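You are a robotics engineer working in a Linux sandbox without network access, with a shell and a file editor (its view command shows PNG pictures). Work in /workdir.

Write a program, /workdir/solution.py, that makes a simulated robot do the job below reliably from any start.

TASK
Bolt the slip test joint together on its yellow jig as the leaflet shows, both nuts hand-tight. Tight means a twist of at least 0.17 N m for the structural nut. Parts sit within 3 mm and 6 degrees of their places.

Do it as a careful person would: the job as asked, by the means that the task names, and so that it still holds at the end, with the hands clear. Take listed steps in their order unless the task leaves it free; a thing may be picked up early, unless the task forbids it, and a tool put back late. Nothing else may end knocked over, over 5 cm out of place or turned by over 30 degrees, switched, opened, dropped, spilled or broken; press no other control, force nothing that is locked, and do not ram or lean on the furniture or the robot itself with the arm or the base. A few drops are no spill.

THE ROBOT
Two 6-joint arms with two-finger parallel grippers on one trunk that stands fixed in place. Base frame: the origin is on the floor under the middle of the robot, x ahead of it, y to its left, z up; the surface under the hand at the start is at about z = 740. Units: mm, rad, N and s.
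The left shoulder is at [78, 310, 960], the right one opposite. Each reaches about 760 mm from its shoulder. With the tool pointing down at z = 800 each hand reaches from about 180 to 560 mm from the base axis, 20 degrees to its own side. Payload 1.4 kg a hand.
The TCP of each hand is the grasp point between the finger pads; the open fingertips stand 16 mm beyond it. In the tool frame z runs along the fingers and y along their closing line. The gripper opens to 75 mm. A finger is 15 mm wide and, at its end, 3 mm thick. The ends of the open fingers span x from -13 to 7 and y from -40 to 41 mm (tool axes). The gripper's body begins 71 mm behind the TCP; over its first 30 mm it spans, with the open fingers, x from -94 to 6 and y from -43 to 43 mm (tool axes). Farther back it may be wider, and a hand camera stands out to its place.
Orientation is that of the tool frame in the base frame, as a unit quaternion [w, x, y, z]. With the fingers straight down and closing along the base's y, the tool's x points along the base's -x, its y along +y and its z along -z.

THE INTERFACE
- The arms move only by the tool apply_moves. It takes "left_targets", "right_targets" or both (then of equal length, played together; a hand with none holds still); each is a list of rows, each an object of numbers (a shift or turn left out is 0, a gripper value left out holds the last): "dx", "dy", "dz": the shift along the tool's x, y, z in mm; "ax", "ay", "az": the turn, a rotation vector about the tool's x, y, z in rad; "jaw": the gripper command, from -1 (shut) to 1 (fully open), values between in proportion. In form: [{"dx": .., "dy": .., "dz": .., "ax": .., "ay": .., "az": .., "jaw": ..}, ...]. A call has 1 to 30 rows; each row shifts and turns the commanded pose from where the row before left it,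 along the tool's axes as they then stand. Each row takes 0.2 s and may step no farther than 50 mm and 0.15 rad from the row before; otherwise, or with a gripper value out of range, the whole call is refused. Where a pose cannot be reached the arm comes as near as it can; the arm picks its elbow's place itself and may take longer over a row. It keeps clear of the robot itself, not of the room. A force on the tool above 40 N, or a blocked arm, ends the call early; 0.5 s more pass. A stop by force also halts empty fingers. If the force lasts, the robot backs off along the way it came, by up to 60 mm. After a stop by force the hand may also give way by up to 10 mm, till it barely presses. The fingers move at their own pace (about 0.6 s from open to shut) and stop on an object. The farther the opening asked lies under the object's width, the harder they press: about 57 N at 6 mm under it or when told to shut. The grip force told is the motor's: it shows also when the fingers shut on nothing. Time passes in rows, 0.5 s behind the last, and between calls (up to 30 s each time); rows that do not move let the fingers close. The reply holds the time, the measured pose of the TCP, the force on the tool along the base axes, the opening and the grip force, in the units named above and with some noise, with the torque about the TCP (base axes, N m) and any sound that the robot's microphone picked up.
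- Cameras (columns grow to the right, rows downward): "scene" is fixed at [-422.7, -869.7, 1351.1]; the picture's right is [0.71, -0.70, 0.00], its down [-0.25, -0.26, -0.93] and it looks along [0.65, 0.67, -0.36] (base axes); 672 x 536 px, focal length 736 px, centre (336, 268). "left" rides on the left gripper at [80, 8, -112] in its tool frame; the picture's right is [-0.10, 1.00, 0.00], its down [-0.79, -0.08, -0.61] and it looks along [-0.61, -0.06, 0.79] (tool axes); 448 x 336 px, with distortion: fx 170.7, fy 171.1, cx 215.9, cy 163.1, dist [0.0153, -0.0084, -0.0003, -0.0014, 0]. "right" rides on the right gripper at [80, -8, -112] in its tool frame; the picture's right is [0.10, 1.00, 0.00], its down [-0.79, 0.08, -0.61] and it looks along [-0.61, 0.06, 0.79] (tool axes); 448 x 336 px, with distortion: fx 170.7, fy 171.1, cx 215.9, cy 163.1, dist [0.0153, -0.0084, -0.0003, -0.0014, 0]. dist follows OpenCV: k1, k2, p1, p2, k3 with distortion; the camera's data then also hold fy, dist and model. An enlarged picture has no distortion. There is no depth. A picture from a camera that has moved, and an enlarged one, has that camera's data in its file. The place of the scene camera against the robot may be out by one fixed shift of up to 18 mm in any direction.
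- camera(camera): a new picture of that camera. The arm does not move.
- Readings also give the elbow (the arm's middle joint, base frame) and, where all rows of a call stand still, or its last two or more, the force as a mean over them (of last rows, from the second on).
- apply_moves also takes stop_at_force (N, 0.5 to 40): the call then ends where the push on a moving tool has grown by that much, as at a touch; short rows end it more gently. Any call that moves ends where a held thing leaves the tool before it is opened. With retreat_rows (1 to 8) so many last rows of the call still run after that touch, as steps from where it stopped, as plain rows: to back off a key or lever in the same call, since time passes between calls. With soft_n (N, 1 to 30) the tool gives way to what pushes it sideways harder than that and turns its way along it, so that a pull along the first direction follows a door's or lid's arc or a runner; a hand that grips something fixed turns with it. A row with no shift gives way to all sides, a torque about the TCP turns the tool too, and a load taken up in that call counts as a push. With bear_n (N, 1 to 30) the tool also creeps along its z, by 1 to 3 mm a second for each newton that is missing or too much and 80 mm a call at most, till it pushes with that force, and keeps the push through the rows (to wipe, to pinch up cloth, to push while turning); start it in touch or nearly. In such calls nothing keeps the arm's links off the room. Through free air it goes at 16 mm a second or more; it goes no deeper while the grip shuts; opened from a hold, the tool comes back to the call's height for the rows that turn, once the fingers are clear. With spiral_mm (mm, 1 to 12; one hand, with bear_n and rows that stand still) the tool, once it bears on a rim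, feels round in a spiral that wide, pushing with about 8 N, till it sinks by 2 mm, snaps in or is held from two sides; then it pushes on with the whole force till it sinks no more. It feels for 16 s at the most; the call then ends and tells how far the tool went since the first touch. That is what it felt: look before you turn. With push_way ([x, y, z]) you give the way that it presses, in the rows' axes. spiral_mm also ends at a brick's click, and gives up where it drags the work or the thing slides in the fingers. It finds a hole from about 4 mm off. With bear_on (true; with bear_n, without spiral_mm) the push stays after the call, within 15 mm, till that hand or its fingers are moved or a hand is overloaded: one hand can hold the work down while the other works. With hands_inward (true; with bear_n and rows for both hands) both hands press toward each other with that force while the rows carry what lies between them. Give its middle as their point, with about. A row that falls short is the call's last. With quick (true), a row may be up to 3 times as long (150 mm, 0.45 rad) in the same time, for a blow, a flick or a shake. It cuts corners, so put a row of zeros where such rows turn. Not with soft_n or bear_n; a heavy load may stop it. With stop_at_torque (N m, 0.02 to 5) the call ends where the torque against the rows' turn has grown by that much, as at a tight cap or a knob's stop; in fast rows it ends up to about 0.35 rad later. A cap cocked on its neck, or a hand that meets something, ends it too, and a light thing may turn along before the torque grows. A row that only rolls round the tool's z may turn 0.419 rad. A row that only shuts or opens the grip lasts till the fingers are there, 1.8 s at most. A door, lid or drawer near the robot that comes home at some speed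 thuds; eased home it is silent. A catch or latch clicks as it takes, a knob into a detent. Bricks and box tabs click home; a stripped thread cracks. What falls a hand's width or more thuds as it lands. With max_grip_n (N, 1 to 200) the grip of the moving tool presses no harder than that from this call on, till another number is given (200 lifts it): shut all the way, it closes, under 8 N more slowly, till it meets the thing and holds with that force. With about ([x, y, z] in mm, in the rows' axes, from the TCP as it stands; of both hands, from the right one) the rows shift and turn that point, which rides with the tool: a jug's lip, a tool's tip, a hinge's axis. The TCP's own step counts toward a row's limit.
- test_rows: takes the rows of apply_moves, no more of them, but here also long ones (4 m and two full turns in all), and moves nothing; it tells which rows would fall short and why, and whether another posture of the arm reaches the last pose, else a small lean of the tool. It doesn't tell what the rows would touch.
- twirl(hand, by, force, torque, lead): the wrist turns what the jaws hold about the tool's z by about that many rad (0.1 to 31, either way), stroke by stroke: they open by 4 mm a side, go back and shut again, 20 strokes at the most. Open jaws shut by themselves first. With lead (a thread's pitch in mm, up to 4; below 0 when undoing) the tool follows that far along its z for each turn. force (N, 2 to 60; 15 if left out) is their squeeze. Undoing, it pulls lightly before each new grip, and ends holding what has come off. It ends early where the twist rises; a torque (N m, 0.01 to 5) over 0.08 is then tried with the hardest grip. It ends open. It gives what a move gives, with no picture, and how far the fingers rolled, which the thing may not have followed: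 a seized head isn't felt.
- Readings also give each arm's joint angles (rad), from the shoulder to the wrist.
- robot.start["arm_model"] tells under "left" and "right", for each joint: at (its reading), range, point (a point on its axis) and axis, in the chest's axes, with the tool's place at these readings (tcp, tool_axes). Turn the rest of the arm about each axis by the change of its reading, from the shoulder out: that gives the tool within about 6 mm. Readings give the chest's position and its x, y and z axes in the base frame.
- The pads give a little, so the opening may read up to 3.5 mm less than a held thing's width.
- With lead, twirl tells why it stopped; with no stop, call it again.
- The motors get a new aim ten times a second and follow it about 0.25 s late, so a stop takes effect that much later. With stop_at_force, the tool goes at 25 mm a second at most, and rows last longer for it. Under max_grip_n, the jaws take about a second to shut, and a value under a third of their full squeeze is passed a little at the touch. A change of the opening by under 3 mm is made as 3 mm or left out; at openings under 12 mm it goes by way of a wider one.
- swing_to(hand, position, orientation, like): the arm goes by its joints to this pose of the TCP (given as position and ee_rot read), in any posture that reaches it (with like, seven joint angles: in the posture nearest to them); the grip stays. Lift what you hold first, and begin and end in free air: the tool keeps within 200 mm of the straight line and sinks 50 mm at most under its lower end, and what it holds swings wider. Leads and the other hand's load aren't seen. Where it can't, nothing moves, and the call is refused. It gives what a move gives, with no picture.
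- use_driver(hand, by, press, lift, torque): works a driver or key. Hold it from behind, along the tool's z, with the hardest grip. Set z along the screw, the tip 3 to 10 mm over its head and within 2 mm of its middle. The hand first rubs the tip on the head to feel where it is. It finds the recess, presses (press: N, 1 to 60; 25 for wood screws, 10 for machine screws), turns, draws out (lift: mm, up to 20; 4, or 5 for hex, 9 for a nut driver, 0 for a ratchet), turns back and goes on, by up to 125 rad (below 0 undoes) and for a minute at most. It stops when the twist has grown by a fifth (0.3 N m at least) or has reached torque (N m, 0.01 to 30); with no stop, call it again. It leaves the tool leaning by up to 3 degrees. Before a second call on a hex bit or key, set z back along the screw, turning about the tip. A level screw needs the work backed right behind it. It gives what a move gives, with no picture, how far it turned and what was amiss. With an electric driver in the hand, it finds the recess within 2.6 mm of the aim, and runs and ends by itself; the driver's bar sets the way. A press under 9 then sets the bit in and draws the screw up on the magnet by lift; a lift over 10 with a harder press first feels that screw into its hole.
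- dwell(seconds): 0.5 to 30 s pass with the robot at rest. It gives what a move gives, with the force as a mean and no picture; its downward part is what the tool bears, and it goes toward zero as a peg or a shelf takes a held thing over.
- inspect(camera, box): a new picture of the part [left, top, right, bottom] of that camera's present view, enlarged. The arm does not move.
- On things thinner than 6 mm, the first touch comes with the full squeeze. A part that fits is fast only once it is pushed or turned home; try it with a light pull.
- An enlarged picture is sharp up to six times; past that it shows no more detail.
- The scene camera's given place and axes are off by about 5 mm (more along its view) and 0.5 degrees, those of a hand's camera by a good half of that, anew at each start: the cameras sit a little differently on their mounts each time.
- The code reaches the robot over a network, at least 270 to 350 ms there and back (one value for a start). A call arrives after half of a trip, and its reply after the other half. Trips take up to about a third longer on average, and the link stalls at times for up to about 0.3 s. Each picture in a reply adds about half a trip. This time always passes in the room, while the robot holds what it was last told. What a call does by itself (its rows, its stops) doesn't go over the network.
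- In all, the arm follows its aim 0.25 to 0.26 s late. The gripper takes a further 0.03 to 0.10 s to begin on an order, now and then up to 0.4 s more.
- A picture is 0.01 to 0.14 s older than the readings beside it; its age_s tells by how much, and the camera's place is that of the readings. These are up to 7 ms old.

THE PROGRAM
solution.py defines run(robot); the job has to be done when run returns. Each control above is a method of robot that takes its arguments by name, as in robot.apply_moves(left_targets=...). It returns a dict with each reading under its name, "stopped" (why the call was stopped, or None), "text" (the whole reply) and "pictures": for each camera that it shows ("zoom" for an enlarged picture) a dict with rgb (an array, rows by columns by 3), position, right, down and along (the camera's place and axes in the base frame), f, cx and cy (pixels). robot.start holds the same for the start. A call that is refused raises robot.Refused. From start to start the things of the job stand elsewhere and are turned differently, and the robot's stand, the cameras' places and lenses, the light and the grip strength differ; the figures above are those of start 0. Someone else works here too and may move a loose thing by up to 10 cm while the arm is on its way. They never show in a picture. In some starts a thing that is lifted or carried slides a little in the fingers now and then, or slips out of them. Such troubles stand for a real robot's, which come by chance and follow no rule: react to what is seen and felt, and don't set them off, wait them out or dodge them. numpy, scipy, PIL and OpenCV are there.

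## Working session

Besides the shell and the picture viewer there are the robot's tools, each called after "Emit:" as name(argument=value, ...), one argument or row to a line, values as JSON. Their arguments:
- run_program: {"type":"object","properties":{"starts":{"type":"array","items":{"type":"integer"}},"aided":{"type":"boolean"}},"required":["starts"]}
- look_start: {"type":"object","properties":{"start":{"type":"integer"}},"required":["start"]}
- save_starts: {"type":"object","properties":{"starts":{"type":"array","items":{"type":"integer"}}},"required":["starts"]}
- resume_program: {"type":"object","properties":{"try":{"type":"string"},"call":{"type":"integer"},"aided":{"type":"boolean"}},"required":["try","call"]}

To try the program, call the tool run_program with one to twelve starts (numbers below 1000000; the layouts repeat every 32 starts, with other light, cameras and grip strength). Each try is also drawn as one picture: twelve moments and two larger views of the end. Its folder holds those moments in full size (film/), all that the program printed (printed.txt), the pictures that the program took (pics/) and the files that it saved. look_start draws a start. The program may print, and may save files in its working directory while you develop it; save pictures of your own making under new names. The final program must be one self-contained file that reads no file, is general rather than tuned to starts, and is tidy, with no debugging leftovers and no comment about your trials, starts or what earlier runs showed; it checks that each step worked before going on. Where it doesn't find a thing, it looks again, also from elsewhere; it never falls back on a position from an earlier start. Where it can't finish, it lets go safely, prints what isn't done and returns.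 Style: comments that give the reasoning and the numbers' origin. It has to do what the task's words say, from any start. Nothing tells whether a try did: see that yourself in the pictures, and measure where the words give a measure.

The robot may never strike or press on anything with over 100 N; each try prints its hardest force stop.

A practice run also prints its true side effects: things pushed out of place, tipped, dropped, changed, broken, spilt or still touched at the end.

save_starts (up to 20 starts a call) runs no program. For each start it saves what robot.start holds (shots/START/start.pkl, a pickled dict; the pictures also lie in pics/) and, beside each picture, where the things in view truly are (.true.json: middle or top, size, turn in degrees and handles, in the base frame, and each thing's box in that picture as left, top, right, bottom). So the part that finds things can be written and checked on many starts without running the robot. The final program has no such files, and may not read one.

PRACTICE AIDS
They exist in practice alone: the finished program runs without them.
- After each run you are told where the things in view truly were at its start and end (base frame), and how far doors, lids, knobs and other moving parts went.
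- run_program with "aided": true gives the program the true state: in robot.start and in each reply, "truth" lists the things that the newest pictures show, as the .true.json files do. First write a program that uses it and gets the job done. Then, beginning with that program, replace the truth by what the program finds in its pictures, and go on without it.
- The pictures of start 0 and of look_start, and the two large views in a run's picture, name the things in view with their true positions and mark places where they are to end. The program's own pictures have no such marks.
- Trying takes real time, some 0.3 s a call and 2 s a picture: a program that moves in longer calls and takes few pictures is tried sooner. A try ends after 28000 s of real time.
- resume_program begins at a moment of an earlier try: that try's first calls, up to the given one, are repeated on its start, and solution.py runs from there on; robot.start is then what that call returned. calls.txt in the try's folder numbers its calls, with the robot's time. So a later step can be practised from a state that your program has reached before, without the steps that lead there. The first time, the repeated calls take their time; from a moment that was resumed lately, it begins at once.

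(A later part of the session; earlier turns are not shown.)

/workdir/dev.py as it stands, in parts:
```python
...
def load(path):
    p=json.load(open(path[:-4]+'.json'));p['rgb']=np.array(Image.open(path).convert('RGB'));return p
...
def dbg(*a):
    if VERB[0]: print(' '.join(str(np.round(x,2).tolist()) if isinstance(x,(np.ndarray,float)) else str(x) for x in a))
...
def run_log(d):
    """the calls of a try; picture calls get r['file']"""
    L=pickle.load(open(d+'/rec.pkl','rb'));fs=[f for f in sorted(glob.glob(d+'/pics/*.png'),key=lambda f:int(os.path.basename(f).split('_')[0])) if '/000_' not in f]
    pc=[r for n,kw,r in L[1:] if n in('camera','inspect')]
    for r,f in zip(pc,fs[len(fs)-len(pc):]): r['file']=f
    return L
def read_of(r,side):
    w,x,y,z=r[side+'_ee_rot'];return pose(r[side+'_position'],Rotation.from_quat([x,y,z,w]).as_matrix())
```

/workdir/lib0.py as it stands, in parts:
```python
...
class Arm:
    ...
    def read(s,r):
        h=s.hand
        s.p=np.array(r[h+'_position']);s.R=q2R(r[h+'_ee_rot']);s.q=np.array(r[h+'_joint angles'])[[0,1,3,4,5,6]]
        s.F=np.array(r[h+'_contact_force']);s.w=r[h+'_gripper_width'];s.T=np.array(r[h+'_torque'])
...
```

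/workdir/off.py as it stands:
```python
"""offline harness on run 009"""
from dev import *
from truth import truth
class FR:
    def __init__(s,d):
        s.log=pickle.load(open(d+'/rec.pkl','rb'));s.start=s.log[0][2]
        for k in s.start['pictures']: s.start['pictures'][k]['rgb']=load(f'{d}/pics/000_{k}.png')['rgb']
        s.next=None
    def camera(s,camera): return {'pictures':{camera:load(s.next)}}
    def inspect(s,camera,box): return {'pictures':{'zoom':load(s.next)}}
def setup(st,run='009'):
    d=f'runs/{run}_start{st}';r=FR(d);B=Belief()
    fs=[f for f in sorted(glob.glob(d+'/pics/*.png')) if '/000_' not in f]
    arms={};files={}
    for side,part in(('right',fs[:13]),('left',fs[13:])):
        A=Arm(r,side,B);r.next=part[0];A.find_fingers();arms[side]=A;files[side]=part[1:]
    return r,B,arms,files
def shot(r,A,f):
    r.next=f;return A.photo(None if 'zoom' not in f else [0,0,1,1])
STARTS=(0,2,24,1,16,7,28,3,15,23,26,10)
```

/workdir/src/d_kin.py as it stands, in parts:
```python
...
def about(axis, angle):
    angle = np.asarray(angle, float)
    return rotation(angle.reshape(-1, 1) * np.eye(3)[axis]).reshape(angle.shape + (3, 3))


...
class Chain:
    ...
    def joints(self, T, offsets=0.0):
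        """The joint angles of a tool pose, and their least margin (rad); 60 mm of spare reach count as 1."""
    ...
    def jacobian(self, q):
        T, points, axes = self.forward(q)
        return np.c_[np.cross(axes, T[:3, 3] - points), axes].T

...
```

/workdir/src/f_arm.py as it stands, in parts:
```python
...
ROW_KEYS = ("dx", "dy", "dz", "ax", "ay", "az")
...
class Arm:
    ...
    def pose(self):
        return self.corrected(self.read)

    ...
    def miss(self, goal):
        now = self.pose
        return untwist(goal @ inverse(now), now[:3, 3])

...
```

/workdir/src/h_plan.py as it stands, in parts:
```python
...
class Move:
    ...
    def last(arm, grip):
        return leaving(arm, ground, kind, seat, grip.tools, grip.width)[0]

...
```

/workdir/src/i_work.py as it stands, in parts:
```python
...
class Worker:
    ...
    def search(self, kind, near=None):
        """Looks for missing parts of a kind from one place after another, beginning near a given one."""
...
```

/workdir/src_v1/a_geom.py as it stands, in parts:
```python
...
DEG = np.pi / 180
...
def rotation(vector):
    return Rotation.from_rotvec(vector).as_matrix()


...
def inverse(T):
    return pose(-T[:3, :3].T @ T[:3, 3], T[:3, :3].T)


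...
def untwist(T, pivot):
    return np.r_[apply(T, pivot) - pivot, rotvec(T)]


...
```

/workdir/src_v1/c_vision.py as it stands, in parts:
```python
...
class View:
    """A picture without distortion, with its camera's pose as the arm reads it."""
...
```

```bash
cd /workdir && cat > t41.py <<'E'
exec(open('dev.py').read())
d=sys.argv[1];a,b=int(sys.argv[2]),int(sys.argv[3]);side=sys.argv[4]
L=run_log(d);last=None
for i in range(a,b):
    n,kw,r=L[i]
    if side+'_position' in r: last=r
    if r.get('pictures'):
        p=np.array(last[side+'_position']) if last else 0
        print(i,os.path.basename(r['file']),p,np.array(last[side+'_contact_force']) if last else 0,[(t['name'][-6:],[int(v) for v in t['centre']],t.get('tilt')) for t in r['truth'] if ('bolt' in t['name'] or 'washer' in t['name']) and 'board' not in t['name'] and abs(t['centre'][0]-550)<30 and t['centre'][2]>780])
E
python t41.py runs/011_start23 398 446 right | cut -c1-260; grep -v "measure\|home \|held q\|travel" runs/011_start23/dbg.txt | awk '$1>=375 && $1<=412' | cut -c1-170
```

```text
398 444_zoom.png 0 0 [('l bolt', [550, 130, 784], 0), ('washer', [551, 130, 794], 0), ('l bolt', [551, 70, 784], 0), ('washer', [558, 75, 814], 0)]
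400 446_zoom.png [554.7  74.2 829.7] [5.5 3.4 0.4] [('l bolt', [550, 130, 784], 0), ('washer', [551, 130, 794], 0), ('l bolt', [551, 70, 784], 0), ('washer', [558, 75, 816], 0)]
404 450_zoom.png [549.1  70.8 834.3] [-7.8 -6.6  1.6] [('l bolt', [550, 130, 784], 0), ('washer', [551, 130, 794], 0), ('l bolt', [551, 70, 784], 0), ('washer', [552, 72, 821], 0)]
408 454_zoom.png [548.7  71.7 832.8] [-6.2 -5.   0. ] [('l bolt', [550, 130, 784], 0), ('washer', [551, 130, 794], 0), ('l bolt', [551, 70, 784], 0), ('washer', [553, 73, 820], 1)]
410 456_zoom.png [553.2  73.1 825.6] [1.5 1.4 4.8] [('l bolt', [550, 130, 784], 0), ('washer', [551, 130, 794], 0), ('l bolt', [551, 70, 784], 0), ('washer', [557, 76, 814], 1)]
412 458_zoom.png [554.6  73.8 831.1] [-3.8 -3.5 -1.6] [('l bolt', [550, 130, 784], 0), ('washer', [551, 130, 794], 0), ('l bolt', [551, 70, 784], 0), ('washer', [558, 76, 818], 1)]
416 462_zoom.png [548.4  69.8 833.7] [-4.9 -2.9  0.6] [('l bolt', [550, 130, 784], 0), ('washer', [551, 130, 794], 0), ('l bolt', [551, 70, 784], 0), ('washer', [552, 71, 821], 0)]
419 465_zoom.png [548.9  71.1 829.9] [0.7 0.2 0.3] [('l bolt', [550, 130, 784], 0), ('washer', [551, 130, 794], 0), ('l bolt', [551, 70, 784], 0), ('washer', [553, 72, 818], 0)]
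421 468_zoom.png [554.   75.1 824.2] [-8.5 -6.1  6.7] [('l bolt', [550, 130, 784], 0), ('washer', [551, 130, 794], 0), ('l bolt', [551, 70, 784], 0), ('washer', [559, 77, 814], 0)]
423 470_zoom.png [555.1  74.6 827.4] [1.5 1.6 0.5] [('l bolt', [550, 130, 784], 0), ('washer', [551, 130, 794], 0), ('l bolt', [551, 70, 784], 0), ('washer', [559, 76, 815], 1)]
427 474_zoom.png [547.3  70.4 832.6] [-6.1 -5.2  0.9] [('l bolt', [550, 130, 784], 0), ('washer', [551, 130, 794], 0), ('l bolt', [551, 70, 784], 0), ('washer', [552, 72, 821], 0)]
431 478_zoom.png [547.5  70.5 829.7] [2.9 0.7 0. ] [('l bolt', [550, 130, 784], 0), ('washer', [551, 130, 794], 0), ('l bolt', [551, 70, 784], 0), ('washer', [551, 73, 817], 1)]
435 482_zoom.png [550.2  71.5 831.2] [-6.7 -4.7  0.4] [('l bolt', [550, 130, 784], 0), ('washer', [551, 130, 794], 0), ('l bolt', [551, 70, 784], 0), ('washer', [554, 73, 819], 0)]
439 486_zoom.png [548.8  69.8 829.3] [ 0.8  1.1 -1.3] [('l bolt', [550, 130, 784], 0), ('washer', [551, 130, 794], 0), ('l bolt', [551, 70, 784], 0), ('washer', [552, 72, 816], 0)]
442 489_zoom.png [551.8  74.1 824.9] [-2.8 -3.3  5. ] [('l bolt', [550, 130, 784], 0), ('washer', [551, 130, 794], 0), ('l bolt', [551, 70, 784], 0), ('washer', [557, 75, 814], 1)]
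444 491_zoom.png [553.   74.6 830. ] [ 8.4  5.5 -2.2] [('l bolt', [550, 130, 784], 0), ('washer', [551, 130, 794], 0), ('l bolt', [551, 70, 784], 0), ('washer', [557, 75, 816], 1)]
378  614.4   line up miss [0.2, 0.3, -1.8, -0.0, 0.0, 0.2] F [1.1, 0.9, -1.3]
380  617.2   lowered to 11.3 miss [1.5, 1.6, -6.2, 0.5, -0.0, 0.1] F [-1.0, -0.5, 1.9] TRUE [551, 71, 811] y-52 t0
382  619.5   line up miss [2.4, 2.1, -0.1, 0.4, -0.4, 0.1] F [10.6, 8.3, -2.4]
386  623.6   line up miss [-1.1, -1.1, -1.5, -0.2, 0.1, -0.1] F [-2.5, -2.1, 0.3]
389  626.9   line up miss [0.5, -0.0, 1.2, 0.1, -0.2, -0.2] F [-6.2, -3.3, 0.0]
389  626.9 SETBACK the washer doesn't go down
391  631.2 offer washer -30 cost 0.51 ht 39/40 margin 0.71
396  636.2   line up miss [-0.0, 0.6, -1.5, 0.0, -0.1, -0.0] F [-1.2, -0.8, 1.9]
398  639.1   lowered to 11.3 miss [-5.3, -3.2, -8.9, 0.3, -0.2, 0.0] F [-7.1, -5.0, 6.4] TRUE [558, 75, 814] y-52 t0
400  641.4   line up miss [-5.7, -3.3, 2.1, 0.2, -0.2, 0.1] F [5.5, 3.4, 0.4]
404  645.6   line up miss [0.0, -0.5, -2.8, -0.1, 0.3, 0.1] F [-7.8, -6.6, 1.6]
408  649.8   line up miss [-0.1, -0.4, -1.4, -0.2, 0.4, 0.2] F [-6.2, -5.0, 0.0]
410  652.7   lowered to 11.3 miss [-3.6, -3.4, -9.4, -0.3, 0.5, 0.2] F [1.5, 1.4, 4.8] TRUE [557, 76, 814] y-52 t1
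412  655.0   line up miss [-4.8, -3.9, 0.3, -0.3, 0.5, 0.0] F [-3.8, -3.5, -1.6]
```

```bash
cd /workdir && cat > t42.py <<'E'
exec(open('dev.py').read())
def moves(d,side):
    """per call: q path of the aim, read q, jaw, force, halted"""
    L=pickle.load(open(d+'/rec.pkl','rb'));start=L[0][2];ch=Chain(start,side)
    aim=read_of(start,side);out=[]
    for i,(n,kw,r) in enumerate(L):
        if n=='apply_moves' and side+'_targets' in kw:
            path=[aim]
            for row in kw[side+'_targets']:
                path.append(path[-1]@pose([row[k] for k in ROW_KEYS[:3]],rotation([row[k] for k in ROW_KEYS[3:]])))
            rd=read_of(r,side);halt=bool(r['stopped'] or any('out of reach' in k for k in r))
            aim=rd if halt else path[-1]
            out.append(dict(i=i,path=ch.joints(np.array(path))[0],q=ch.joints(rd)[0],w=r[side+'_gripper_width'],gf=r[side+'_gripper_force'],F=np.array(r[side+'_contact_force']),M=np.array(r[side+'_torque']),halt=halt,aim=path[-1],read=rd,ja=np.array(r[side+'_joint angles'])))
    return ch,out
if __name__=='__main__':
    ch,o=moves(sys.argv[1],sys.argv[2])
    prev=None
    for m in o:
        if int(sys.argv[3])<=m['i']<=int(sys.argv[4]):
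            tau=ch.jacobian(m['q']).T@np.r_[m['F']/1000,m['M']]
            print(m['i'],len(m['path'])-1,'dAim',np.round((m['path'][-1]-m['path'][0])/DEG,2),'dq',np.round((m['q']-prev)/DEG,2),'e',np.round((m['path'][-1]-m['q'])/DEG,2),'tau',np.round(tau,1))
        prev=m['q']
E
python t42.py runs/011_start23 right 400 445 | sed 's/  */ /g'
```

```text
401 1 dAim [-0.14 -3.54 6.64 -3.77 0.14 -0.16] dq [-0.23 -2.9 5.73 -2.69 -0.01 0.12] e [ 0.03 -0.34 0.28 -0.92 -0.11 -0.35] tau [-0.2 -0.2 -1.8 -1.5 0.1 0. ]
402 1 dAim [ 0.08 0.24 -0.6 0.2 0.03 -0.04] dq [ 0.03 -0.01 0.17 -0.83 -0.07 -0.37] e [ 0.08 -0.08 -0.49 0.11 -0.01 -0.03] tau [ 0.3 -0. -0.6 -0.5 -0.1 0.1]
403 1 dAim [ 0.02 0.23 -0.65 0.51 0.03 0.13] dq [ 0.15 0.13 -1.31 1.04 0.09 0.16] e [-0.05 0.02 0.16 -0.42 -0.07 -0.05] tau [ 0.4 0.3 2.1 1.8 -0.1 -0. ]
405 1 dAim [ 0.09 0.15 0.07 -0.12 0.22 0.03] dq [ 0. -0.06 0.93 -0.45 -0.03 -0.06] e [ 0.04 0.23 -0.69 -0.09 0.18 0.04] tau [ 0.2 -0.7 -1.4 -1. -0.1 0. ]
406 1 dAim [ 0.03 0.17 -0.44 0.21 0.07 0.04] dq [-0.05 0.01 -0.06 -0.2 -0.08 0.02] e [ 0.12 0.38 -1.07 0.32 0.33 0.06] tau [-0. 0.7 1.3 0.9 0. -0. ]
407 1 dAim [ 0.03 0.17 -0.42 0.29 0.07 0.04] dq [-0.08 0.06 -0.43 -0.01 -0.03 -0.03] e [ 0.23 0.49 -1.07 0.62 0.44 0.12] tau [ 0.2 1. 2.2 1.6 -0. -0. ]
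409 5 dAim [ 0.01 1.16 1.19 -2.36 0.01 0.02] dq [ 0.19 0.97 0.44 -2.47 0.15 0.01] e [ 0.05 0.68 -0.32 0.73 0.31 0.13] tau [-0.1 -3. -2.2 -0.9 -0. -0. ]
411 2 dAim [-0.06 -0.96 -0.49 -0.09 -0.24 -0.18] dq [ 0.06 -0.15 -0.92 0.92 0.17 0.15] e [-0.07 -0.13 0.1 -0.29 -0.1 -0.2 ] tau [ 0.3 1.6 1.9 1.2 -0. -0. ]
413 1 dAim [ 0.17 -1.86 2.88 -0.16 0.43 0.17] dq [ 0.12 -2.3 4.12 -0.7 0.16 0.07] e [-0.02 0.31 -1.14 0.26 0.17 -0.09] tau [-0.5 -0.5 -2.3 -1.8 0.1 -0. ]
414 1 dAim [-0.17 0.44 -0.84 0.21 -0.11 -0.05] dq [-0.28 0.2 -1.21 0.11 -0.16 -0.1 ] e [ 0.09 0.55 -0.76 0.36 0.22 -0.04] tau [ 0.6 0.2 1.7 1.5 -0.1 0. ]
415 1 dAim [ 0.14 0.34 -0.34 0.16 0.1 0.02] dq [ 0.13 0.18 -0.06 0.01 0.07 -0.05] e [ 0.1 0.71 -1.05 0.51 0.26 0.03] tau [-0.4 0.4 1.3 1.1 0.1 -0.1]
417 1 dAim [-0.13 0.4 -0.22 -0.29 0.04 0. ] dq [-0.02 0.78 -1.03 0.23 0.13 0.04] e [-0. 0.33 -0.23 -0.01 0.17 -0.01] tau [ 0.3 0.5 1.8 1.5 -0.1 0. ]
418 1 dAim [-0.01 -0.09 0.2 -0.09 -0.13 0.01] dq [-0.04 -0.07 0.52 -0.31 -0.1 -0. ] e [ 0.03 0.31 -0.55 0.22 0.14 -0.01] tau [ 0.2 -0.2 -0.2 -0.1 -0. 0. ]
420 5 dAim [-0.1 1.39 0.71 -1.96 -0.09 0.05] dq [-0.01 1. 0.4 -3.07 0.03 0.05] e [-0.06 0.7 -0.25 1.33 0.03 -0.01] tau [-0.2 -2.5 0.5 1.2 0.1 -0. ]
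422 5 dAim [ 0.2 -0.79 -0.66 -0.32 0.2 -0.06] dq [ 0.08 -0.02 -0.83 1. -0.07 -0.05] e [ 0.05 -0.07 -0.08 -0. 0.3 -0.03] tau [-0.3 -0.6 -0.8 -0.5 0.1 0. ]
424 1 dAim [-0.02 -3.86 7.23 -4.22 0.1 -0.1 ] dq [-0.07 -3.86 7.77 -4.62 0. -0.07] e [ 0.1 -0.07 -0.63 0.4 0.4 -0.06] tau [ 0.3 0. -2.1 -1.7 -0.1 0.1]
425 1 dAim [ 0. 0.52 -1.24 0.79 0.02 0.03] dq [-0.04 0.14 -0.98 0.36 -0.04 0.01] e [ 0.14 0.31 -0.89 0.83 0.46 -0.04] tau [ 0.1 1.2 2. 1.2 -0. 0. ]
426 1 dAim [-0. 0.45 -0.85 0.64 0.03 0. ] dq [ 0.02 0.56 -1.59 1.49 0.17 0.03] e [ 0.12 0.2 -0.16 -0.02 0.33 -0.07] tau [ 0.3 0.4 1.9 1.4 -0. -0. ]
428 1 dAim [ 0.03 0.29 -0.13 -0.3 0.12 -0. ] dq [ 0.09 0.25 -0.1 -0.23 -0.11 0.02] e [ 0.06 0.24 -0.19 -0.09 0.55 -0.1 ] tau [-0.1 -0.6 0.3 0.4 0. -0.1]
429 1 dAim [ 0.01 0.1 -0.13 0.08 0.04 -0.03] dq [ 0.12 0.25 -0.41 0.25 0.59 -0.01] e [-0.06 0.09 0.09 -0.26 -0. -0.11] tau [-0. -0.8 -0.3 0. -0. 0. ]
430 1 dAim [-0.13 -0. 0.06 -0.06 -0.26 -0.01] dq [-0.08 -0.1 0.39 -0.17 0.02 0.04] e [-0.11 0.19 -0.24 -0.15 -0.28 -0.15] tau [ 0.7 -0.3 -0.8 -0.5 -0.2 0.1]
432 1 dAim [ 0.03 0.11 -0.36 0.11 -0.37 0.11] dq [ 0.03 0. -0.05 -0.16 -0.13 0.12] e [-0.11 0.3 -0.55 0.13 -0.52 -0.15] tau [-0.2 -0.5 -1.4 -1. 0.1 -0. ]
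433 1 dAim [-0.01 0.05 -0.14 0.1 -0.17 -0.08] dq [-0.13 0.15 -0.33 0.19 -0.48 -0.08] e [ 0. 0.2 -0.36 0.04 -0.21 -0.15] tau [0. 0.6 0.7 0.5 0. 0. ]
434 1 dAim [-0.01 -0.03 0.02 0.03 0.12 -0.02] dq [ 0. 0.17 -0.4 0.09 -0.01 0.05] e [-0.01 -0. 0.06 -0.02 -0.08 -0.22] tau [-0.2 0.8 2.2 1.6 0.1 0. ]
436 1 dAim [ 0.08 -0.15 0.36 -0.08 0.14 -0.07] dq [ 0.09 -0.09 0.57 -0.09 -0.01 -0.1 ] e [-0.03 -0.07 -0.16 -0.01 0.07 -0.2 ] tau [ 0.4 -0.5 -1. -0.7 -0.1 0. ]
437 1 dAim [-0. -0.06 -0.06 0.03 0.05 -0.01] dq [-0.1 -0.02 -0.05 0.08 -0.03 0.03] e [ 0.07 -0.11 -0.17 -0.06 0.15 -0.23] tau [-0.2 0.3 -0.6 -0.6 0.1 -0. ]
438 1 dAim [-0. -0.05 -0.03 -0.04 0.06 -0.01] dq [ 0.1 -0.04 -0.01 -0.03 0.19 0.06] e [-0.03 -0.12 -0.19 -0.07 0.03 -0.3 ] tau [-0.2 0.6 0.1 -0.1 0. -0. ]
440 1 dAim [-0.04 -0.07 -0.24 0.22 0.05 -0.04] dq [-0.03 -0.03 -0.21 0.01 0.01 -0.04] e [-0.03 -0.16 -0.22 0.13 0.06 -0.3 ] tau [-0.2 1.4 1.3 0.7 -0. 0. ]
441 5 dAim [-0.02 1.31 1.01 -2.29 -0.02 -0. ] dq [-0.12 0.8 0.68 -2.67 -0.04 -0.07] e [ 0.07 0.35 0.11 0.51 0.08 -0.24] tau [ 0.6 -2.3 -0.6 0.2 -0.1 0. ]
443 2 dAim [ 0.03 -0.93 -0.68 0.3 -0.1 0. ] dq [ 0.05 -0.11 -1.1 1.31 0.07 0.02] e [ 0.05 -0.47 0.53 -0.49 -0.09 -0.26] tau [ 0.5 0.1 -1.9 -1.6 -0.2 0.1]
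445 1 dAim [-0.05 -1.43 1.34 1.55 0.12 -0.06] dq [-0.01 -1.56 1.88 0.83 0.05 -0.06] e [ 0.01 -0.33 -0.01 0.23 -0.03 -0.25] tau [-0.4 1. 2. 1.4 0. 0. ]
```

```bash
cd /workdir && cat > t43.py <<'E'
exec(open('t42.py').read().split("if __name__")[0])
rows={'pic1':[],'pic2':[],'zero':[]}
for d in sorted(glob.glob('runs/01[01]_start*')):
    L=pickle.load(open(d+'/rec.pkl','rb'));start=L[0][2]
    for side in ('left','right'):
        mount=inverse(read_of(start,side))@View(dict(start['pictures'][side],rgb=np.full((336,448,3),99,np.uint8))).camera
        last=read_of(start,side);k=0
        for n,kw,r in L[1:]:
            if n=='apply_moves':
                now=read_of(r,side)
                if side+'_targets' in kw:
                    t=kw[side+'_targets'];k=0
                    if len(t)==1 and max(abs(t[0][x]) for x in ROW_KEYS)<1e-6 and not r['stopped']: rows['zero'].append(untwist(now@inverse(last),last[:3,3]))
                last=now
            elif kw.get('camera')==side:
                p=r['pictures'].get(side) or r['pictures']['zoom']
                cam=pose(p['position'],Rotation.from_matrix(np.column_stack([p[key] for key in ("right","down","along")])).as_matrix())
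                now=cam@inverse(mount);k+=1
                rows['pic1' if k==1 else 'pic2'].append(untwist(now@inverse(last),last[:3,3]));last=now
for k,v in rows.items():
    v=np.array(v)/[1,1,1,DEG,DEG,DEG];print(k,len(v),'rms',np.sqrt((v**2).mean(0)),'p90',np.percentile(abs(v),90,axis=0))
E
python t43.py
```

```text
pic1 683 rms [0.69 0.45 0.51 0.09 0.1  0.08] p90 [1.14 0.75 0.72 0.13 0.14 0.13]
pic2 227 rms [0.09 0.05 0.09 0.01 0.01 0.01] p90 [0.11 0.1  0.13 0.01 0.01 0.01]
zero 194 rms [1.18 0.79 1.11 0.23 0.24 0.21] p90 [2.08 1.18 1.85 0.33 0.37 0.36]
```

```bash
cd /workdir && cat > t44.py <<'E'
exec(open('dev.py').read())
import re
for d in sorted(sum((glob.glob('runs/%s_start*'%a) for a in sys.argv[1:]),[])):
    L=pickle.load(open(d+'/rec.pkl','rb'));cur=None;acc=[];out=[]
    def flush():
        if acc: a=np.array(acc);out.append('%s %d/%d n%d (%.1f %.1f)'%(cur[0][:3],cur[2],cur[3],len(a),*a.mean(0)[:2]))
        acc.clear()
    for line in open(d+'/dbg.txt'):
        m=re.match(r'\s*(\d+)\s+\S+ offer (\D+) (-?\d+) cost \S+ ht (-?\d+)/(-?\d+)',line)
        if m: flush();cur=(m[2],int(m[3]),int(m[4]),int(m[5]))
        if ' take ' in line: flush();cur=None
        m=re.match(r'\s*(\d+)\s+\S+\s+line up miss (\[.*?\])',line)
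        if m and cur:
            T=L[int(m[1])][2].get('truth',[]);miss=np.array(eval(m[2]))
            jig=[t for t in T if 'jig' in t['name']]
            if not jig: continue
            jy=jig[0]['centre'][1]
            c=[t for t in T if cur[0] in t['name'] and 'board' not in t['name'] and abs(t['centre'][0]-550)<30 and abs(t['centre'][1]-jy-cur[1])<30]
            if not c: continue
            p=np.array(max(c,key=lambda t:t['centre'][2])['centre'][:2])
            b=[t for t in T if 'structural bolt' in t['name'] and abs(t['centre'][1]-jy-cur[1])<8 and abs(t['centre'][0]-550)<10]
            goal=np.array(b[0]['centre'][:2]) if b and cur[0] in('washer','nut') else np.array([550,jy+cur[1]])
            e=(p-goal)+miss[:2];h=cur[2]*DEG
            acc.append([e@[np.cos(h),np.sin(h)],e@[-np.sin(h),np.cos(h)]])
    flush();print(d[5:],'; '.join(out))
E
python t44.py 010 011; grep -v "measure\|home \|held q\|travel" runs/011_start7/dbg.txt | tail -8 | cut -c1-200
```

```text
010_start0 bol 50/30 n3 (0.3 1.2); bol -30/63 n2 (0.9 -0.4); was 41/30 n1 (0.0 -0.4); was 21/29 n2 (1.1 -0.3)
010_start16 bol 40/30 n5 (-1.0 -0.7)
010_start4 
010_start7 bol -40/29 n1 (0.2 -0.4); bol 29/20 n2 (0.1 -1.0); was 29/30 n2 (0.9 -0.9); was 29/19 n4 (-0.2 -0.9); cov -89/35 n2 (0.1 0.0)
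011_start16 bol 40/35 n11 (-0.4 0.2); bol 49/65 n6 (1.7 0.5); was 10/34 n3 (0.6 -0.1); was 29/30 n3 (0.9 0.2); cov -89/34 n4 (-0.8 -0.2); pul -90/29 n2 (-0.9 -1.0); pul -89/45 n3 (-0.2 -0.2); cov -89/34 n3 (-1.7 -0.4); was 30/35 n1 (0.6 0.4); was 30/30 n2 (1.3 0.0); nut 68/35 n3 (-0.7 -0.8); nut 91/45 n2 (1.5 -0.8)
011_start23 bol -40/30 n1 (0.8 0.0); bol 30/39 n8 (0.7 0.5); was -20/30 n2 (-1.0 0.1); was -50/34 n1 (1.7 1.4); cov -90/19 n2 (0.1 -0.0); pul -91/30 n2 (-0.3 0.9); pul -91/34 n3 (-0.2 0.9); cov -89/30 n1 (0.2 -0.0); was -30/35 n1 (0.6 0.1); was 39/40 n12 (1.6 0.5); was 39/40 n15 (2.7 0.6); was 29/46 n3 (3.4 0.3)
011_start3 bol 28/29 n5 (-0.2 0.8); bol 0/34 n4 (0.2 0.1); was 20/29 n2 (0.5 -0.6); was 20/19 n1 (0.2 0.0); cov -90/51 n2 (0.1 0.2)
011_start7 bol -39/35 n4 (0.1 -0.2); bol 0/30 n1 (-0.5 -0.1); was 39/30 n5 (2.1 -0.0)
 96  204.3 offer washer 30 cost 0.27 ht 39/30 margin 0.59
101  212.8   line up miss [1.8, 2.2, -1.9, 0.3, -0.1, 0.4] F [-0.6, -0.6, 2.9]
105  217.3   line up miss [-1.3, -0.4, 0.0, 0.2, 0.1, -0.2] F [-7.6, -5.8, -0.3]
109  221.8   line up miss [1.7, 1.2, 2.7, 0.2, -0.2, 0.1] F [9.1, 6.0, -0.9]
113  226.6   line up miss [0.2, -0.6, 0.4, -0.2, -0.0, -0.2] F [-2.9, -2.0, -2.2]
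115  229.8   lowered to 37.3 miss [-4.7, -3.2, -9.0, 2.3, -5.0, 0.1] F [-1.1, -0.2, 5.3] TRUE [556, 34, 814] y-72 t5
117  232.6   line up miss [-6.0, -3.9, -2.1, 2.3, -4.8, 0.1] F [5.7, 3.6, 0.0]
117  232.6 end; real 415 s, cpu 95 s
```

```bash
cd /workdir
cat > t45.py <<'E'
exec(open('dev.py').read())
import re
A={'first15':[],'cont':[],'cont_diff':[],'afterhome':[],'home':[],'firstline':[]}
for d in sorted(glob.glob('runs/01[01]_start*')):
    prev=None;homed=False;first=True;h=0
    for line in open(d+'/dbg.txt'):
        m=re.search(r'ht (-?\d+)/|regrip \w+ (-?\d+)/',line)
        if m: h=int(m[1] or m[2])*DEG;first=True;prev=None;homed=False
        R=about(2,-h)
        if ' home ' in line: homed=True
        m=re.search(r'  at (\d+) miss (\[.*?\])',line)
        if m:
            v=R@np.array(eval(m[2]))[:3]
            if m[1]=='15' and first: A['first15'].append(v)
            elif m[1]=='0' and prev is not None and prev[0]=='15':
                if prev[2]: A['afterhome'].append(v)
                else: A['cont'].append(v);A['cont_diff'].append(v-prev[1])
            else: A['home'].append(v)
            prev=(m[1],v,homed);first=False
        m=re.search(r'line up miss (\[.*?\])',line)
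        if m:
            v=R@np.array(eval(m[1]))[:3];A['firstline' if first else 'home'].append(v);first=False
for k,v in A.items(): v=np.array(v);print(k,len(v),'mean',v.mean(0),'sd',v.std(0),'mad',1.48*np.median(abs(v-np.median(v,0)),0))
E
python t45.py
```

```text
first15 45 mean [ 0.31 -0.34 -1.32] sd [1.2  1.24 1.66] mad [1.31 1.06 1.48]
cont 26 mean [-0.36 -0.13 -0.83] sd [0.67 0.45 1.17] mad [0.81 0.39 1.18]
cont_diff 26 mean [-0.51  0.08  0.24] sd [0.58 0.68 0.84] mad [0.59 0.52 0.81]
afterhome 20 mean [-0.36  0.07 -0.81] sd [0.65 0.74 1.36] mad [0.83 0.9  1.18]
home 160 mean [-0.32  0.02  0.34] sd [1.61 0.76 2.03] mad [0.94 0.54 1.33]
firstline 42 mean [ 1.33  0.18 -0.28] sd [1.04 1.21 1.76] mad [1.43 1.   1.41]
```

```bash
cd /workdir && cat t30.py truth.py; grep -h "confirm" runs/01[01]_start*/dbg.txt | awk '{$1="";$2="";print}' | sed 's/, /,/g' | cut -c1-70 | sort | awk '{print}' | head -40; grep -h "SETBACK\|NOT SEEN" runs/01[01]_start*/dbg.txt | cut -c1-150
```

```text
from off import *
from truth import truth
KN={'structural bolt':BOLT,'structural nut':NUT,'hardened washer':WASHER,'cover plate':COVER,'pull plate':PULL,'bolt board':TRAY,'plate board':RACK}
LEAF={0:36,2:38,24:14,3:-37,15:-15,23:-5,1:0,16:21,7:16,28:0,26:-17,10:-22}
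SEATS=[(BOLT,30,15,0),(BOLT,-30,15,0),(WASHER,30,25,0),(WASHER,-30,25,0),(COVER,0,29,0),(PULL,62,35,np.pi),(PULL,-62,35,0),(COVER,0,45,0),(WASHER,30,51,0),(WASHER,-30,51,0),(NUT,30,55,0),(NUT,-30,55,0)]
r=FR('runs/009_start0')
def build(st):
    B=Belief();arms=[Arm(r,s,B) for s in('right','left')];S=Scene(B);TR=truth(st);d=spread(1,1,1,1,1,1)
    W=[t['centre'] for t in TR if 'washer' in t['name']];jy=min((-100,-50,0,50,100),key=lambda y:abs(y-255-np.mean([w[1]-35 for w in W])))
    J=S.add(JIG,pose([550,jy,740]),d);S.add(TUB,pose([605,jy-488,740]),d);S.add(LEAFLET,pose([725,jy+LEAF.get(st,0),740]),d)
    pulls=sorted([t['centre'][0] for t in TR if t['name']=='pull plate'])
    for t in TR:
        k=KN.get(t['name'])
        if not k: continue
        yaw=(t['yaw']+90)*DEG;p=[*t['centre'][:2],t['foot_top_z'][0]]
        if k is BOLT and t['centre'][2]<755: T=pose([p[0]-4.7,p[1],740],0)@LYING
        elif k is PULL: T=pose(p,wrap(yaw,np.pi)+(np.pi if p[0]<630 else 0))
        else: T=pose(p,yaw)
        S.add(k,T,d)
    if not S.loose(TRAY): S.add(TRAY,pose([np.mean([w[0] for w in W])+55,np.mean([w[1] for w in W])-35,740]),d)
    if not S.loose(RACK): C=[t for t in TR if 'plate' in t['name']];S.add(RACK,pose([*np.mean([t['centre'][:2] for t in C],0),740],wrap((C[0]['yaw']+90)*DEG,np.pi)),d)
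    return arms,S,J,d
def ht(T): return '%d/%d'%(np.degrees(np.arctan2(-T[0,1],T[1,1])),-np.degrees(np.arcsin(T[2,0])))
if __name__=='__main__':
  for st in map(int,sys.argv[1:]):
    arms,S,J,d=build(st);line=f'{st}:';t0=time.time()
    for kind,y,z,yaw in SEATS:
        seat=J.pose@pose([0,y,z],yaw)
        for leg in range(3):
            if not S.loose(kind): line+=' (none)';break
            G=Ground(S.things);m=plan(arms,G,S.loose(kind),seat,J)
            if kind is PULL and (m is None or m.cost>7):
                p=S.loose(kind)[0];c,a,T=hook(arms,G,p);line+=f' hook(was {m.cost if m else 99:.1f}) c{c:.1f} {ht(p.pose@T)} m{a.margin(p.pose@T):.2f}';p.put(shifted(p.pose,[-85,0,0]),d);continue
            if m is None: line+=f' **{kind.name} NO PLAN {[p.middle.round() for p in S.loose(kind)]}**';break
            if m.cost>3 or m.stop is not None or leg: line+=f' {kind.name[:4]}{m.part.middle[0]:.0f}{m.arm.side[0].upper()} c{m.cost:.1f} {ht(m.tool)} m{m.arm.margin(m.tool):.2f}'+(f' sk{(m.skew/DEG).round()}' if m.skew.any() else '')+(' >mat' if m.stop is not None else ';')
            if m.stop is None: m.part.put(seat,d,J);break
            m.part.put(m.stop,d)
    print(line,f'[{time.time()-t0:.0f}s]',flush=True)
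import json,glob,numpy as np
def truth(s):
    out={}
    for f in glob.glob(f'/workdir/shots/{s}/pics/*.true.json'):
        d=json.load(open(f));d=d if isinstance(d,list) else d.get('things',d)
        for t in d: out[(t['name'],tuple(t.get('centre',t.get('top'))))]=t
    return list(out.values())
if __name__=='__main__':
    print(truth(0)[0])
    for s in range(32):
        T=truth(s);g=lambda n:[t for t in T if n in t['name']]
        jy=g('jig')[0]['centre'][1] if g('jig') else np.nan
        f=lambda n:' '.join('(%d,%d%s)'%(t['centre'][0],t['centre'][1]-(jy if jy==jy else 0),'' if n!='structural bolt' else ',%d'%t['centre'][2]) for t in g(n))
        print(s,jy,'bolt',f('structural bolt'),'nut',f('nut'),'tray',f('bolt board'),'tub',f('tub'),'rack',f('plate board'))
  confirm bolt -30 True [-0.8,-0.9,2.3,-0.4,0.5,-0.5]
  confirm bolt -30 True [-1.5,-0.0,1.3,-0.3,1.9,0.1] TRUE [550,-30,784
  confirm bolt -30 True [-1.6,-0.1,1.3,-0.2,1.7,-0.2] TRUE [550,-130,7
  confirm bolt -30 True [0.3,-0.1,0.6,-0.8,0.7,-1.3] TRUE [550,70,784]
  confirm bolt -30 True [1.1,1.6,0.6,0.1,0.1,-1.8] TRUE [550,-30,784] 
  confirm bolt -30 True [2.5,-1.6,-1.8,0.2,0.2,0.7]
  confirm bolt 30 True [-0.1,-1.3,1.7,-0.7,0.3,-1.2]
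  confirm bolt 30 True [-0.4,-0.4,1.2,-0.4,0.6,-4.4] TRUE [550,-70,784
  confirm bolt 30 True [-0.5,1.2,1.4,0.7,0.6,0.0] TRUE [551,130,784] y
  confirm bolt 30 True [-0.6,-1.2,1.6,-0.9,1.1,0.3]
  confirm bolt 30 True [-0.9,-1.3,1.5,-0.8,1.0,-1.9] TRUE [550,30,784]
  confirm bolt 30 True [0.2,0.2,0.7,0.5,0.6,-0.4] TRUE [550,30,784] y9
  confirm bolt 30 True [0.6,0.1,0.8,0.3,0.6,-0.9]
  confirm cover plate 0 True [-0.3,0.9,-0.2,-0.5,0.2,-0.1]
  confirm cover plate 0 True [-0.3,1.1,-0.4,-0.4,0.0,0.1] TRUE [549,1,
  confirm cover plate 0 True [0.4,-0.2,-0.0,-0.4,-0.1,-0.2] TRUE [550,
  confirm cover plate 0 True [0.4,0.0,-0.7,-0.4,0.0,-0.2] TRUE [551,10
  confirm cover plate 0 True [0.5,0.6,-0.1,-0.4,-0.0,0.3] TRUE [550,1,
  confirm pull plate -62 True [-0.4,1.1,0.5,-0.3,0.1,0.2] TRUE [549,-6
  confirm pull plate -62 True [0.3,-0.4,0.2,-0.3,-0.1,0.3] TRUE [550,3
  confirm pull plate 62 True [0.4,0.2,-0.1,-0.2,0.2,0.2] TRUE [551,163
  confirm pull plate 62 True [0.7,-0.3,-0.4,-0.3,0.1,0.4] TRUE [551,62
  confirm washer -30 True [-0.2,-0.9,1.3,-0.4,-0.2,0.1]
  confirm washer -30 True [-0.3,-0.9,0.5,-0.1,-0.1,0.0] TRUE [551,-30,
  confirm washer -30 True [-0.3,0.6,0.3,-0.1,-0.1,-0.0]
  confirm washer -30 True [-0.8,-0.6,0.7,-0.1,-0.3,-0.0] TRUE [550,-13
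  confirm washer -30 True [0.1,-0.4,0.8,-0.1,-0.1,-0.0] TRUE [550,-30,
  confirm washer -30 True [0.5,0.4,0.3,0.0,-0.2,0.0] TRUE [551,70,768]
  confirm washer 30 True [-0.0,-0.0,0.4,-0.0,-0.0,0.0]
  confirm washer 30 True [-0.2,0.2,0.6,-0.2,-0.3,0.0] TRUE [550,31,794
  confirm washer 30 True [-0.8,-0.8,0.4,-0.1,-0.3,0.0] TRUE [550,-71,7
  confirm washer 30 True [-1.0,-0.3,0.9,0.1,-0.6,0.1]
  confirm washer 30 True [-1.3,0.1,0.6,-0.1,0.0,-0.2] TRUE [550,30,768
  confirm washer 30 True [0.0,-0.0,0.1,-0.1,-0.2,-0.0] TRUE [550,130,7
  confirm washer 30 True [0.4,-0.2,0.3,-0.0,0.0,0.1] TRUE [551,130,794
 68  137.5 SETBACK a bolt isn't where it was
 77  157.1 SETBACK a bolt isn't where it was
 99  176.0 SETBACK no bolt is within reach
 99  176.0 SETBACK no bolt is within reach
 99  176.0 SETBACK no bolt is within reach
 99  176.0 SETBACK no bolt is within reach
106  219.0   HELD NOT SEEN
389  626.9 SETBACK the washer doesn't go down
452  699.0 SETBACK the washer doesn't go down
172  319.0 SETBACK stopped in row 1 (left hand): the force on the tool passed its limit at 40 N (the readings are from after the stop); the commanded 
```

```bash
cd /workdir && grep -l "left the tool" runs/0*/dbg.txt runs/0*/printed.txt; for d in runs/010_start4 runs/010_start16; do echo == $d; grep -v "measure\|home \|travel" $d/dbg.txt | tail -7 | cut -c1-220; tail -3 $d/printed.txt | cut -c1-200; done; cat > t46.py <<'E'
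exec(open('dev.py').read())
import re
# things that moved between pictures while not near a hand, and in-hand jumps
for d in sorted(glob.glob('runs/01[01]_start*')):
    for line in open(d+'/dbg.txt'):
        m=re.search(r'held q (\S+) n \d+ (\[.*\])',line)
        if m:
            v=np.array(eval(m[2]));u=np.array([-.58,0,.81]);a=v[:3]-u*(v[:3]@u)
            if np.linalg.norm(a)>1.3 or abs(v[4])>3 or float(m[1])<.55: print(d[5:],line.strip())
E
python t46.py
```

```text
runs/010_start4/dbg.txt
runs/010_start4/printed.txt
== runs/010_start4
 58  142.2 take bolt [654.44, -327.7, 774.39] right cost 0.64 ht -10/34 skew [0.0, 0.0] 
 64  162.0   at 15 miss [0.2, -2.8, 0.3, -0.4, 0.2, -0.4] F [-8.2, 0.2, 1.1]
 67  164.9   at 15 miss [0.2, 0.5, 0.8, 0.0, 0.0, 0.2] F [8.4, 0.3, -0.4]
 69  167.2   at 0 miss [0.8, 1.1, 0.4, 0.1, -0.1, 0.2] F [-0.9, 0.2, 1.8]
 72  170.2   at 0 miss [0.8, 0.6, 0.3, -0.0, -0.1, 0.2] F [-0.1, -0.3, 1.4]
 73  172.3   shut 14.7 [0.1, -0.2, -0.4, 0.0, -0.1, 0.0]
 75  176.1 end; real 281 s, cpu 77 s
Not done: stopped in row 5 (right hand): the held thing left the tool; the commanded pose is now the measured one
== runs/010_start16
 99  176.0 confirm bolt 30 True [-0.6, -1.2, 1.6, -0.9, 1.1, 0.3]
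 99  176.0 CHECKPOINT 1
 99  176.0 SETBACK no bolt is within reach
 99  176.0 SETBACK no bolt is within reach
 99  176.0 SETBACK no bolt is within reach
 99  176.0 SETBACK no bolt is within reach
 99  176.0 end; real 295 s, cpu 69 s
Not done: too many
010_start0 153  284.6    held q 0.89 n 350 [1.8, -0.2, -0.2, -0.1, 0.4, 0.1]
010_start0 176  321.9    held q 0.92 n 345 [-0.9, -0.2, -1.3, 0.0, -0.4, -0.0]
010_start7 80  176.9    held q 0.78 n 374 [-3.6, 0.1, -0.3, -0.1, -0.5, 0.0]
010_start7 106  219.0    held q 0.23 n 393 [-1.9, 0.6, -2.3, -1.8, 0.9, -4.5]
010_start7 106  219.0    held q 0.29 n 339 [-0.5, 0.5, -13.1, -0.4, -35.0, 1.8]
010_start7 109  224.4    held q 0.3 n 226 [-2.6, -0.8, -0.2, -4.3, -0.3, -1.9]
010_start7 109  224.4    held q 0.65 n 250 [9.7, 0.3, 25.5, -1.3, -0.2, -2.4]
011_start16 81  142.8    held q 0.54 n 167 [1.8, -0.1, -2.1, -1.9, -1.0, -1.4]
011_start16 102  175.9    held q 0.65 n 371 [-2.8, -0.4, -1.3, -0.4, -0.5, 0.1]
011_start16 109  187.7    held q 0.61 n 308 [-0.2, 0.0, -0.4, -0.8, 3.1, -0.4]
011_start16 345  555.3    held q 0.93 n 324 [-0.6, -0.1, -1.6, 0.4, 0.1, -0.3]
011_start16 369  592.4    held q 0.89 n 348 [-0.0, -0.1, -2.6, 0.1, 0.0, -0.1]
011_start16 395  634.1    held q 0.77 n 314 [1.6, -0.1, 0.1, -1.0, -0.1, -0.7]
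011_start23 85  160.9    held q 0.54 n 306 [0.6, -0.1, -0.8, -0.0, -0.5, -0.1]
011_start23 122  219.2    held q 0.92 n 343 [-1.5, 0.2, -3.4, -0.3, 0.2, 0.2]
011_start23 206  355.3    held q 0.83 n 427 [-4.0, 0.5, 2.4, 0.5, 0.2, -1.6]
011_start23 463  714.2    held q 0.72 n 214 [0.4, -0.2, -3.0, -0.1, 11.7, 0.2]
011_start3 100  195.3    held q 0.52 n 231 [0.1, -0.1, -0.7, 0.2, -1.5, 0.7]
011_start7 74  171.7    held q 0.69 n 252 [0.4, 0.1, 3.1, 0.7, -0.7, 1.3]
011_start7 115  229.8    held q 0.91 n 226 [-0.2, -0.1, -0.1, -1.3, 6.5, 0.9]
```

```bash
cd /workdir && grep -v "measure\|home " runs/010_start7/dbg.txt | awk '$1>=96 && $1<=122' | cut -c1-170; echo; grep -v "measure\|home " runs/011_start23/dbg.txt | awk '($1>=113 && $1<=125)||($1>=198 && $1<=208)' | cut -c1-170;  python - <<'E'
exec(open('/workdir/dev.py').read())
L=pickle.load(open('/workdir/runs/010_start4/rec.pkl','rb'))
for n,kw,r in L[-3:]: print(n,len(kw.get('right_targets',[])),r.get('right_position'),r.get('right_gripper_width'),r.get('right_gripper_force'),r['stopped'],[k for k in r if not k.startswith(('left_','right_'))])
E
```

```text
 98  208.9   at 15 miss [0.3, -1.8, -0.3, -0.4, 0.4, -0.4] F [-2.0, -1.1, 1.6]
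100  210.9   at 15 miss [-0.5, -0.6, 0.7, -0.1, 0.1, -0.1] F [-5.5, 0.8, 0.8]
102  213.6   at 0 miss [-0.4, -1.0, 0.2, -0.2, -0.2, -0.2] F [-0.4, -0.6, 2.3]
103  215.8   shut 14.6 [-0.6, -0.6, 0.7, 0.2, -0.0, 0.2]
106  219.0    held q 0.23 n 393 [-1.9, 0.6, -2.3, -1.8, 0.9, -4.5]
106  219.0    held q 0.29 n 339 [-0.5, 0.5, -13.1, -0.4, -35.0, 1.8]
106  219.0   HELD NOT SEEN
106  219.0 offer bolt -30 cost 0.26 ht 29/20 margin 0.59
106  219.0  travel right [542.38, -37.04, 829.52] [1, 0, 0, 0, 0, 0]
109  224.4    held q 0.3 n 226 [-2.6, -0.8, -0.2, -4.3, -0.3, -1.9]
109  224.4    held q 0.65 n 250 [9.7, 0.3, 25.5, -1.3, -0.2, -2.4]
111  227.9    held q 0.66 n 327 [-0.2, -0.0, 0.2, -0.1, 0.1, -0.2]
111  227.9   line up miss [0.2, 1.1, 1.4, -0.0, -0.3, -0.4] F [-8.2, -5.6, -1.1]
114  230.9    held q 0.66 n 321 [-0.0, 0.0, -0.0, -0.0, 0.0, -0.1]
114  230.9   line up miss [-0.1, 0.3, 0.3, 0.1, 0.2, 0.1] F [-5.8, -5.2, -2.5]
116  233.9    held q 0.61 n 285 [0.9, -0.1, -1.3, 0.3, 0.3, 0.5]
116  233.9   lowered to 0.2 miss [2.2, 0.2, -1.2, 0.4, -0.3, 0.8] F [11.8, 6.3, 1.2]
118  235.9    held q 0.59 n 284 [0.1, -0.0, -0.1, -0.2, -0.0, -0.4]
118  235.9   lowered to -1.0 miss [1.4, 0.2, -1.6, 0.4, -0.3, -0.0] F [-12.4, -6.0, -1.4]
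121  240.3 confirm bolt -30 True [-0.8, -0.9, 2.3, -0.4, 0.5, -0.5]
121  240.3 CHECKPOINT 2
121  240.3 take washer [532.79, -190.89, 758.95] right cost 0.37 ht 12/30 skew [0.0, 0.0] 
121  240.3  travel right [510.06, -196.12, 830.55] [0, 0, 0, 0, 0, 0]

117  212.1   at 15 miss [0.1, 1.1, 0.6, -0.3, -0.2, 0.2] F [-5.9, 6.2, 1.4]
119  214.8   at 0 miss [-0.9, -0.0, 0.0, -0.2, -0.2, -0.1] F [-4.6, 3.5, 1.7]
120  216.8   shut 28.5 [-0.8, 0.1, 1.9, 0.2, 0.0, -0.2]
122  219.2    held q 0.92 n 343 [-1.5, 0.2, -3.4, -0.3, 0.2, 0.2]
122  219.2 offer washer 30 cost 0.14 ht -20/30 margin 1.26
122  219.2  travel left [543.99, 131.03, 851.01] [4, 0, 0, 0, 0, 0]
125  224.1    held q 0.82 n 205 [-0.2, 0.0, 0.1, -0.0, -0.1, 0.0]
199  344.9   at 15 miss [-0.8, 0.2, 0.7, 0.1, 0.3, 0.0] F [-4.4, -0.9, -0.6]
201  347.8   at 0 miss [-1.3, 0.6, -3.4, 0.1, 0.4, -0.1] F [-0.6, 0.4, 1.2]
203  350.0   at 0 miss [-0.4, 0.8, -0.5, 0.1, -0.0, 0.1] F [-11.3, -2.5, 0.5]
204  352.9   shut 49.6 [-1.6, 0.6, -0.8, 0.1, 0.1, 0.2]
206  355.3    held q 0.83 n 427 [-4.0, 0.5, 2.4, 0.5, 0.2, -1.6]
206  355.3 offer pull plate 62 cost 0.41 ht -91/30 margin 0.62
206  355.3  travel left [549.14, 155.2, 859.62] [0, 0, 0, 0, 0, 0]
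apply_moves 1 [643.8, -330.8, 778.9] 14.7 55.2 None ['stopped', 'text', 'time_s', "right joints allow a turn about the tool's z of", 'chest position', 'chest axes', 'truth', 'pictures']
apply_moves 2 [640.9, -330.3, 788.6] 14.7 55.0 None ['stopped', 'text', 'time_s', "right joints allow a turn about the tool's z of", 'chest position', 'chest axes', 'truth', 'pictures']
apply_moves 5 [626.1, -325.7, 835.1] 0.0 39.7 stopped in row 5 (right hand): the held thing left the tool; the commanded pose is now the measured one ['stopped', 'text', 'time_s', "right joints allow a turn about the tool's z of", 'chest position', 'chest axes', 'stopped in row 5 (right hand)', 'truth', 'pictures']
```

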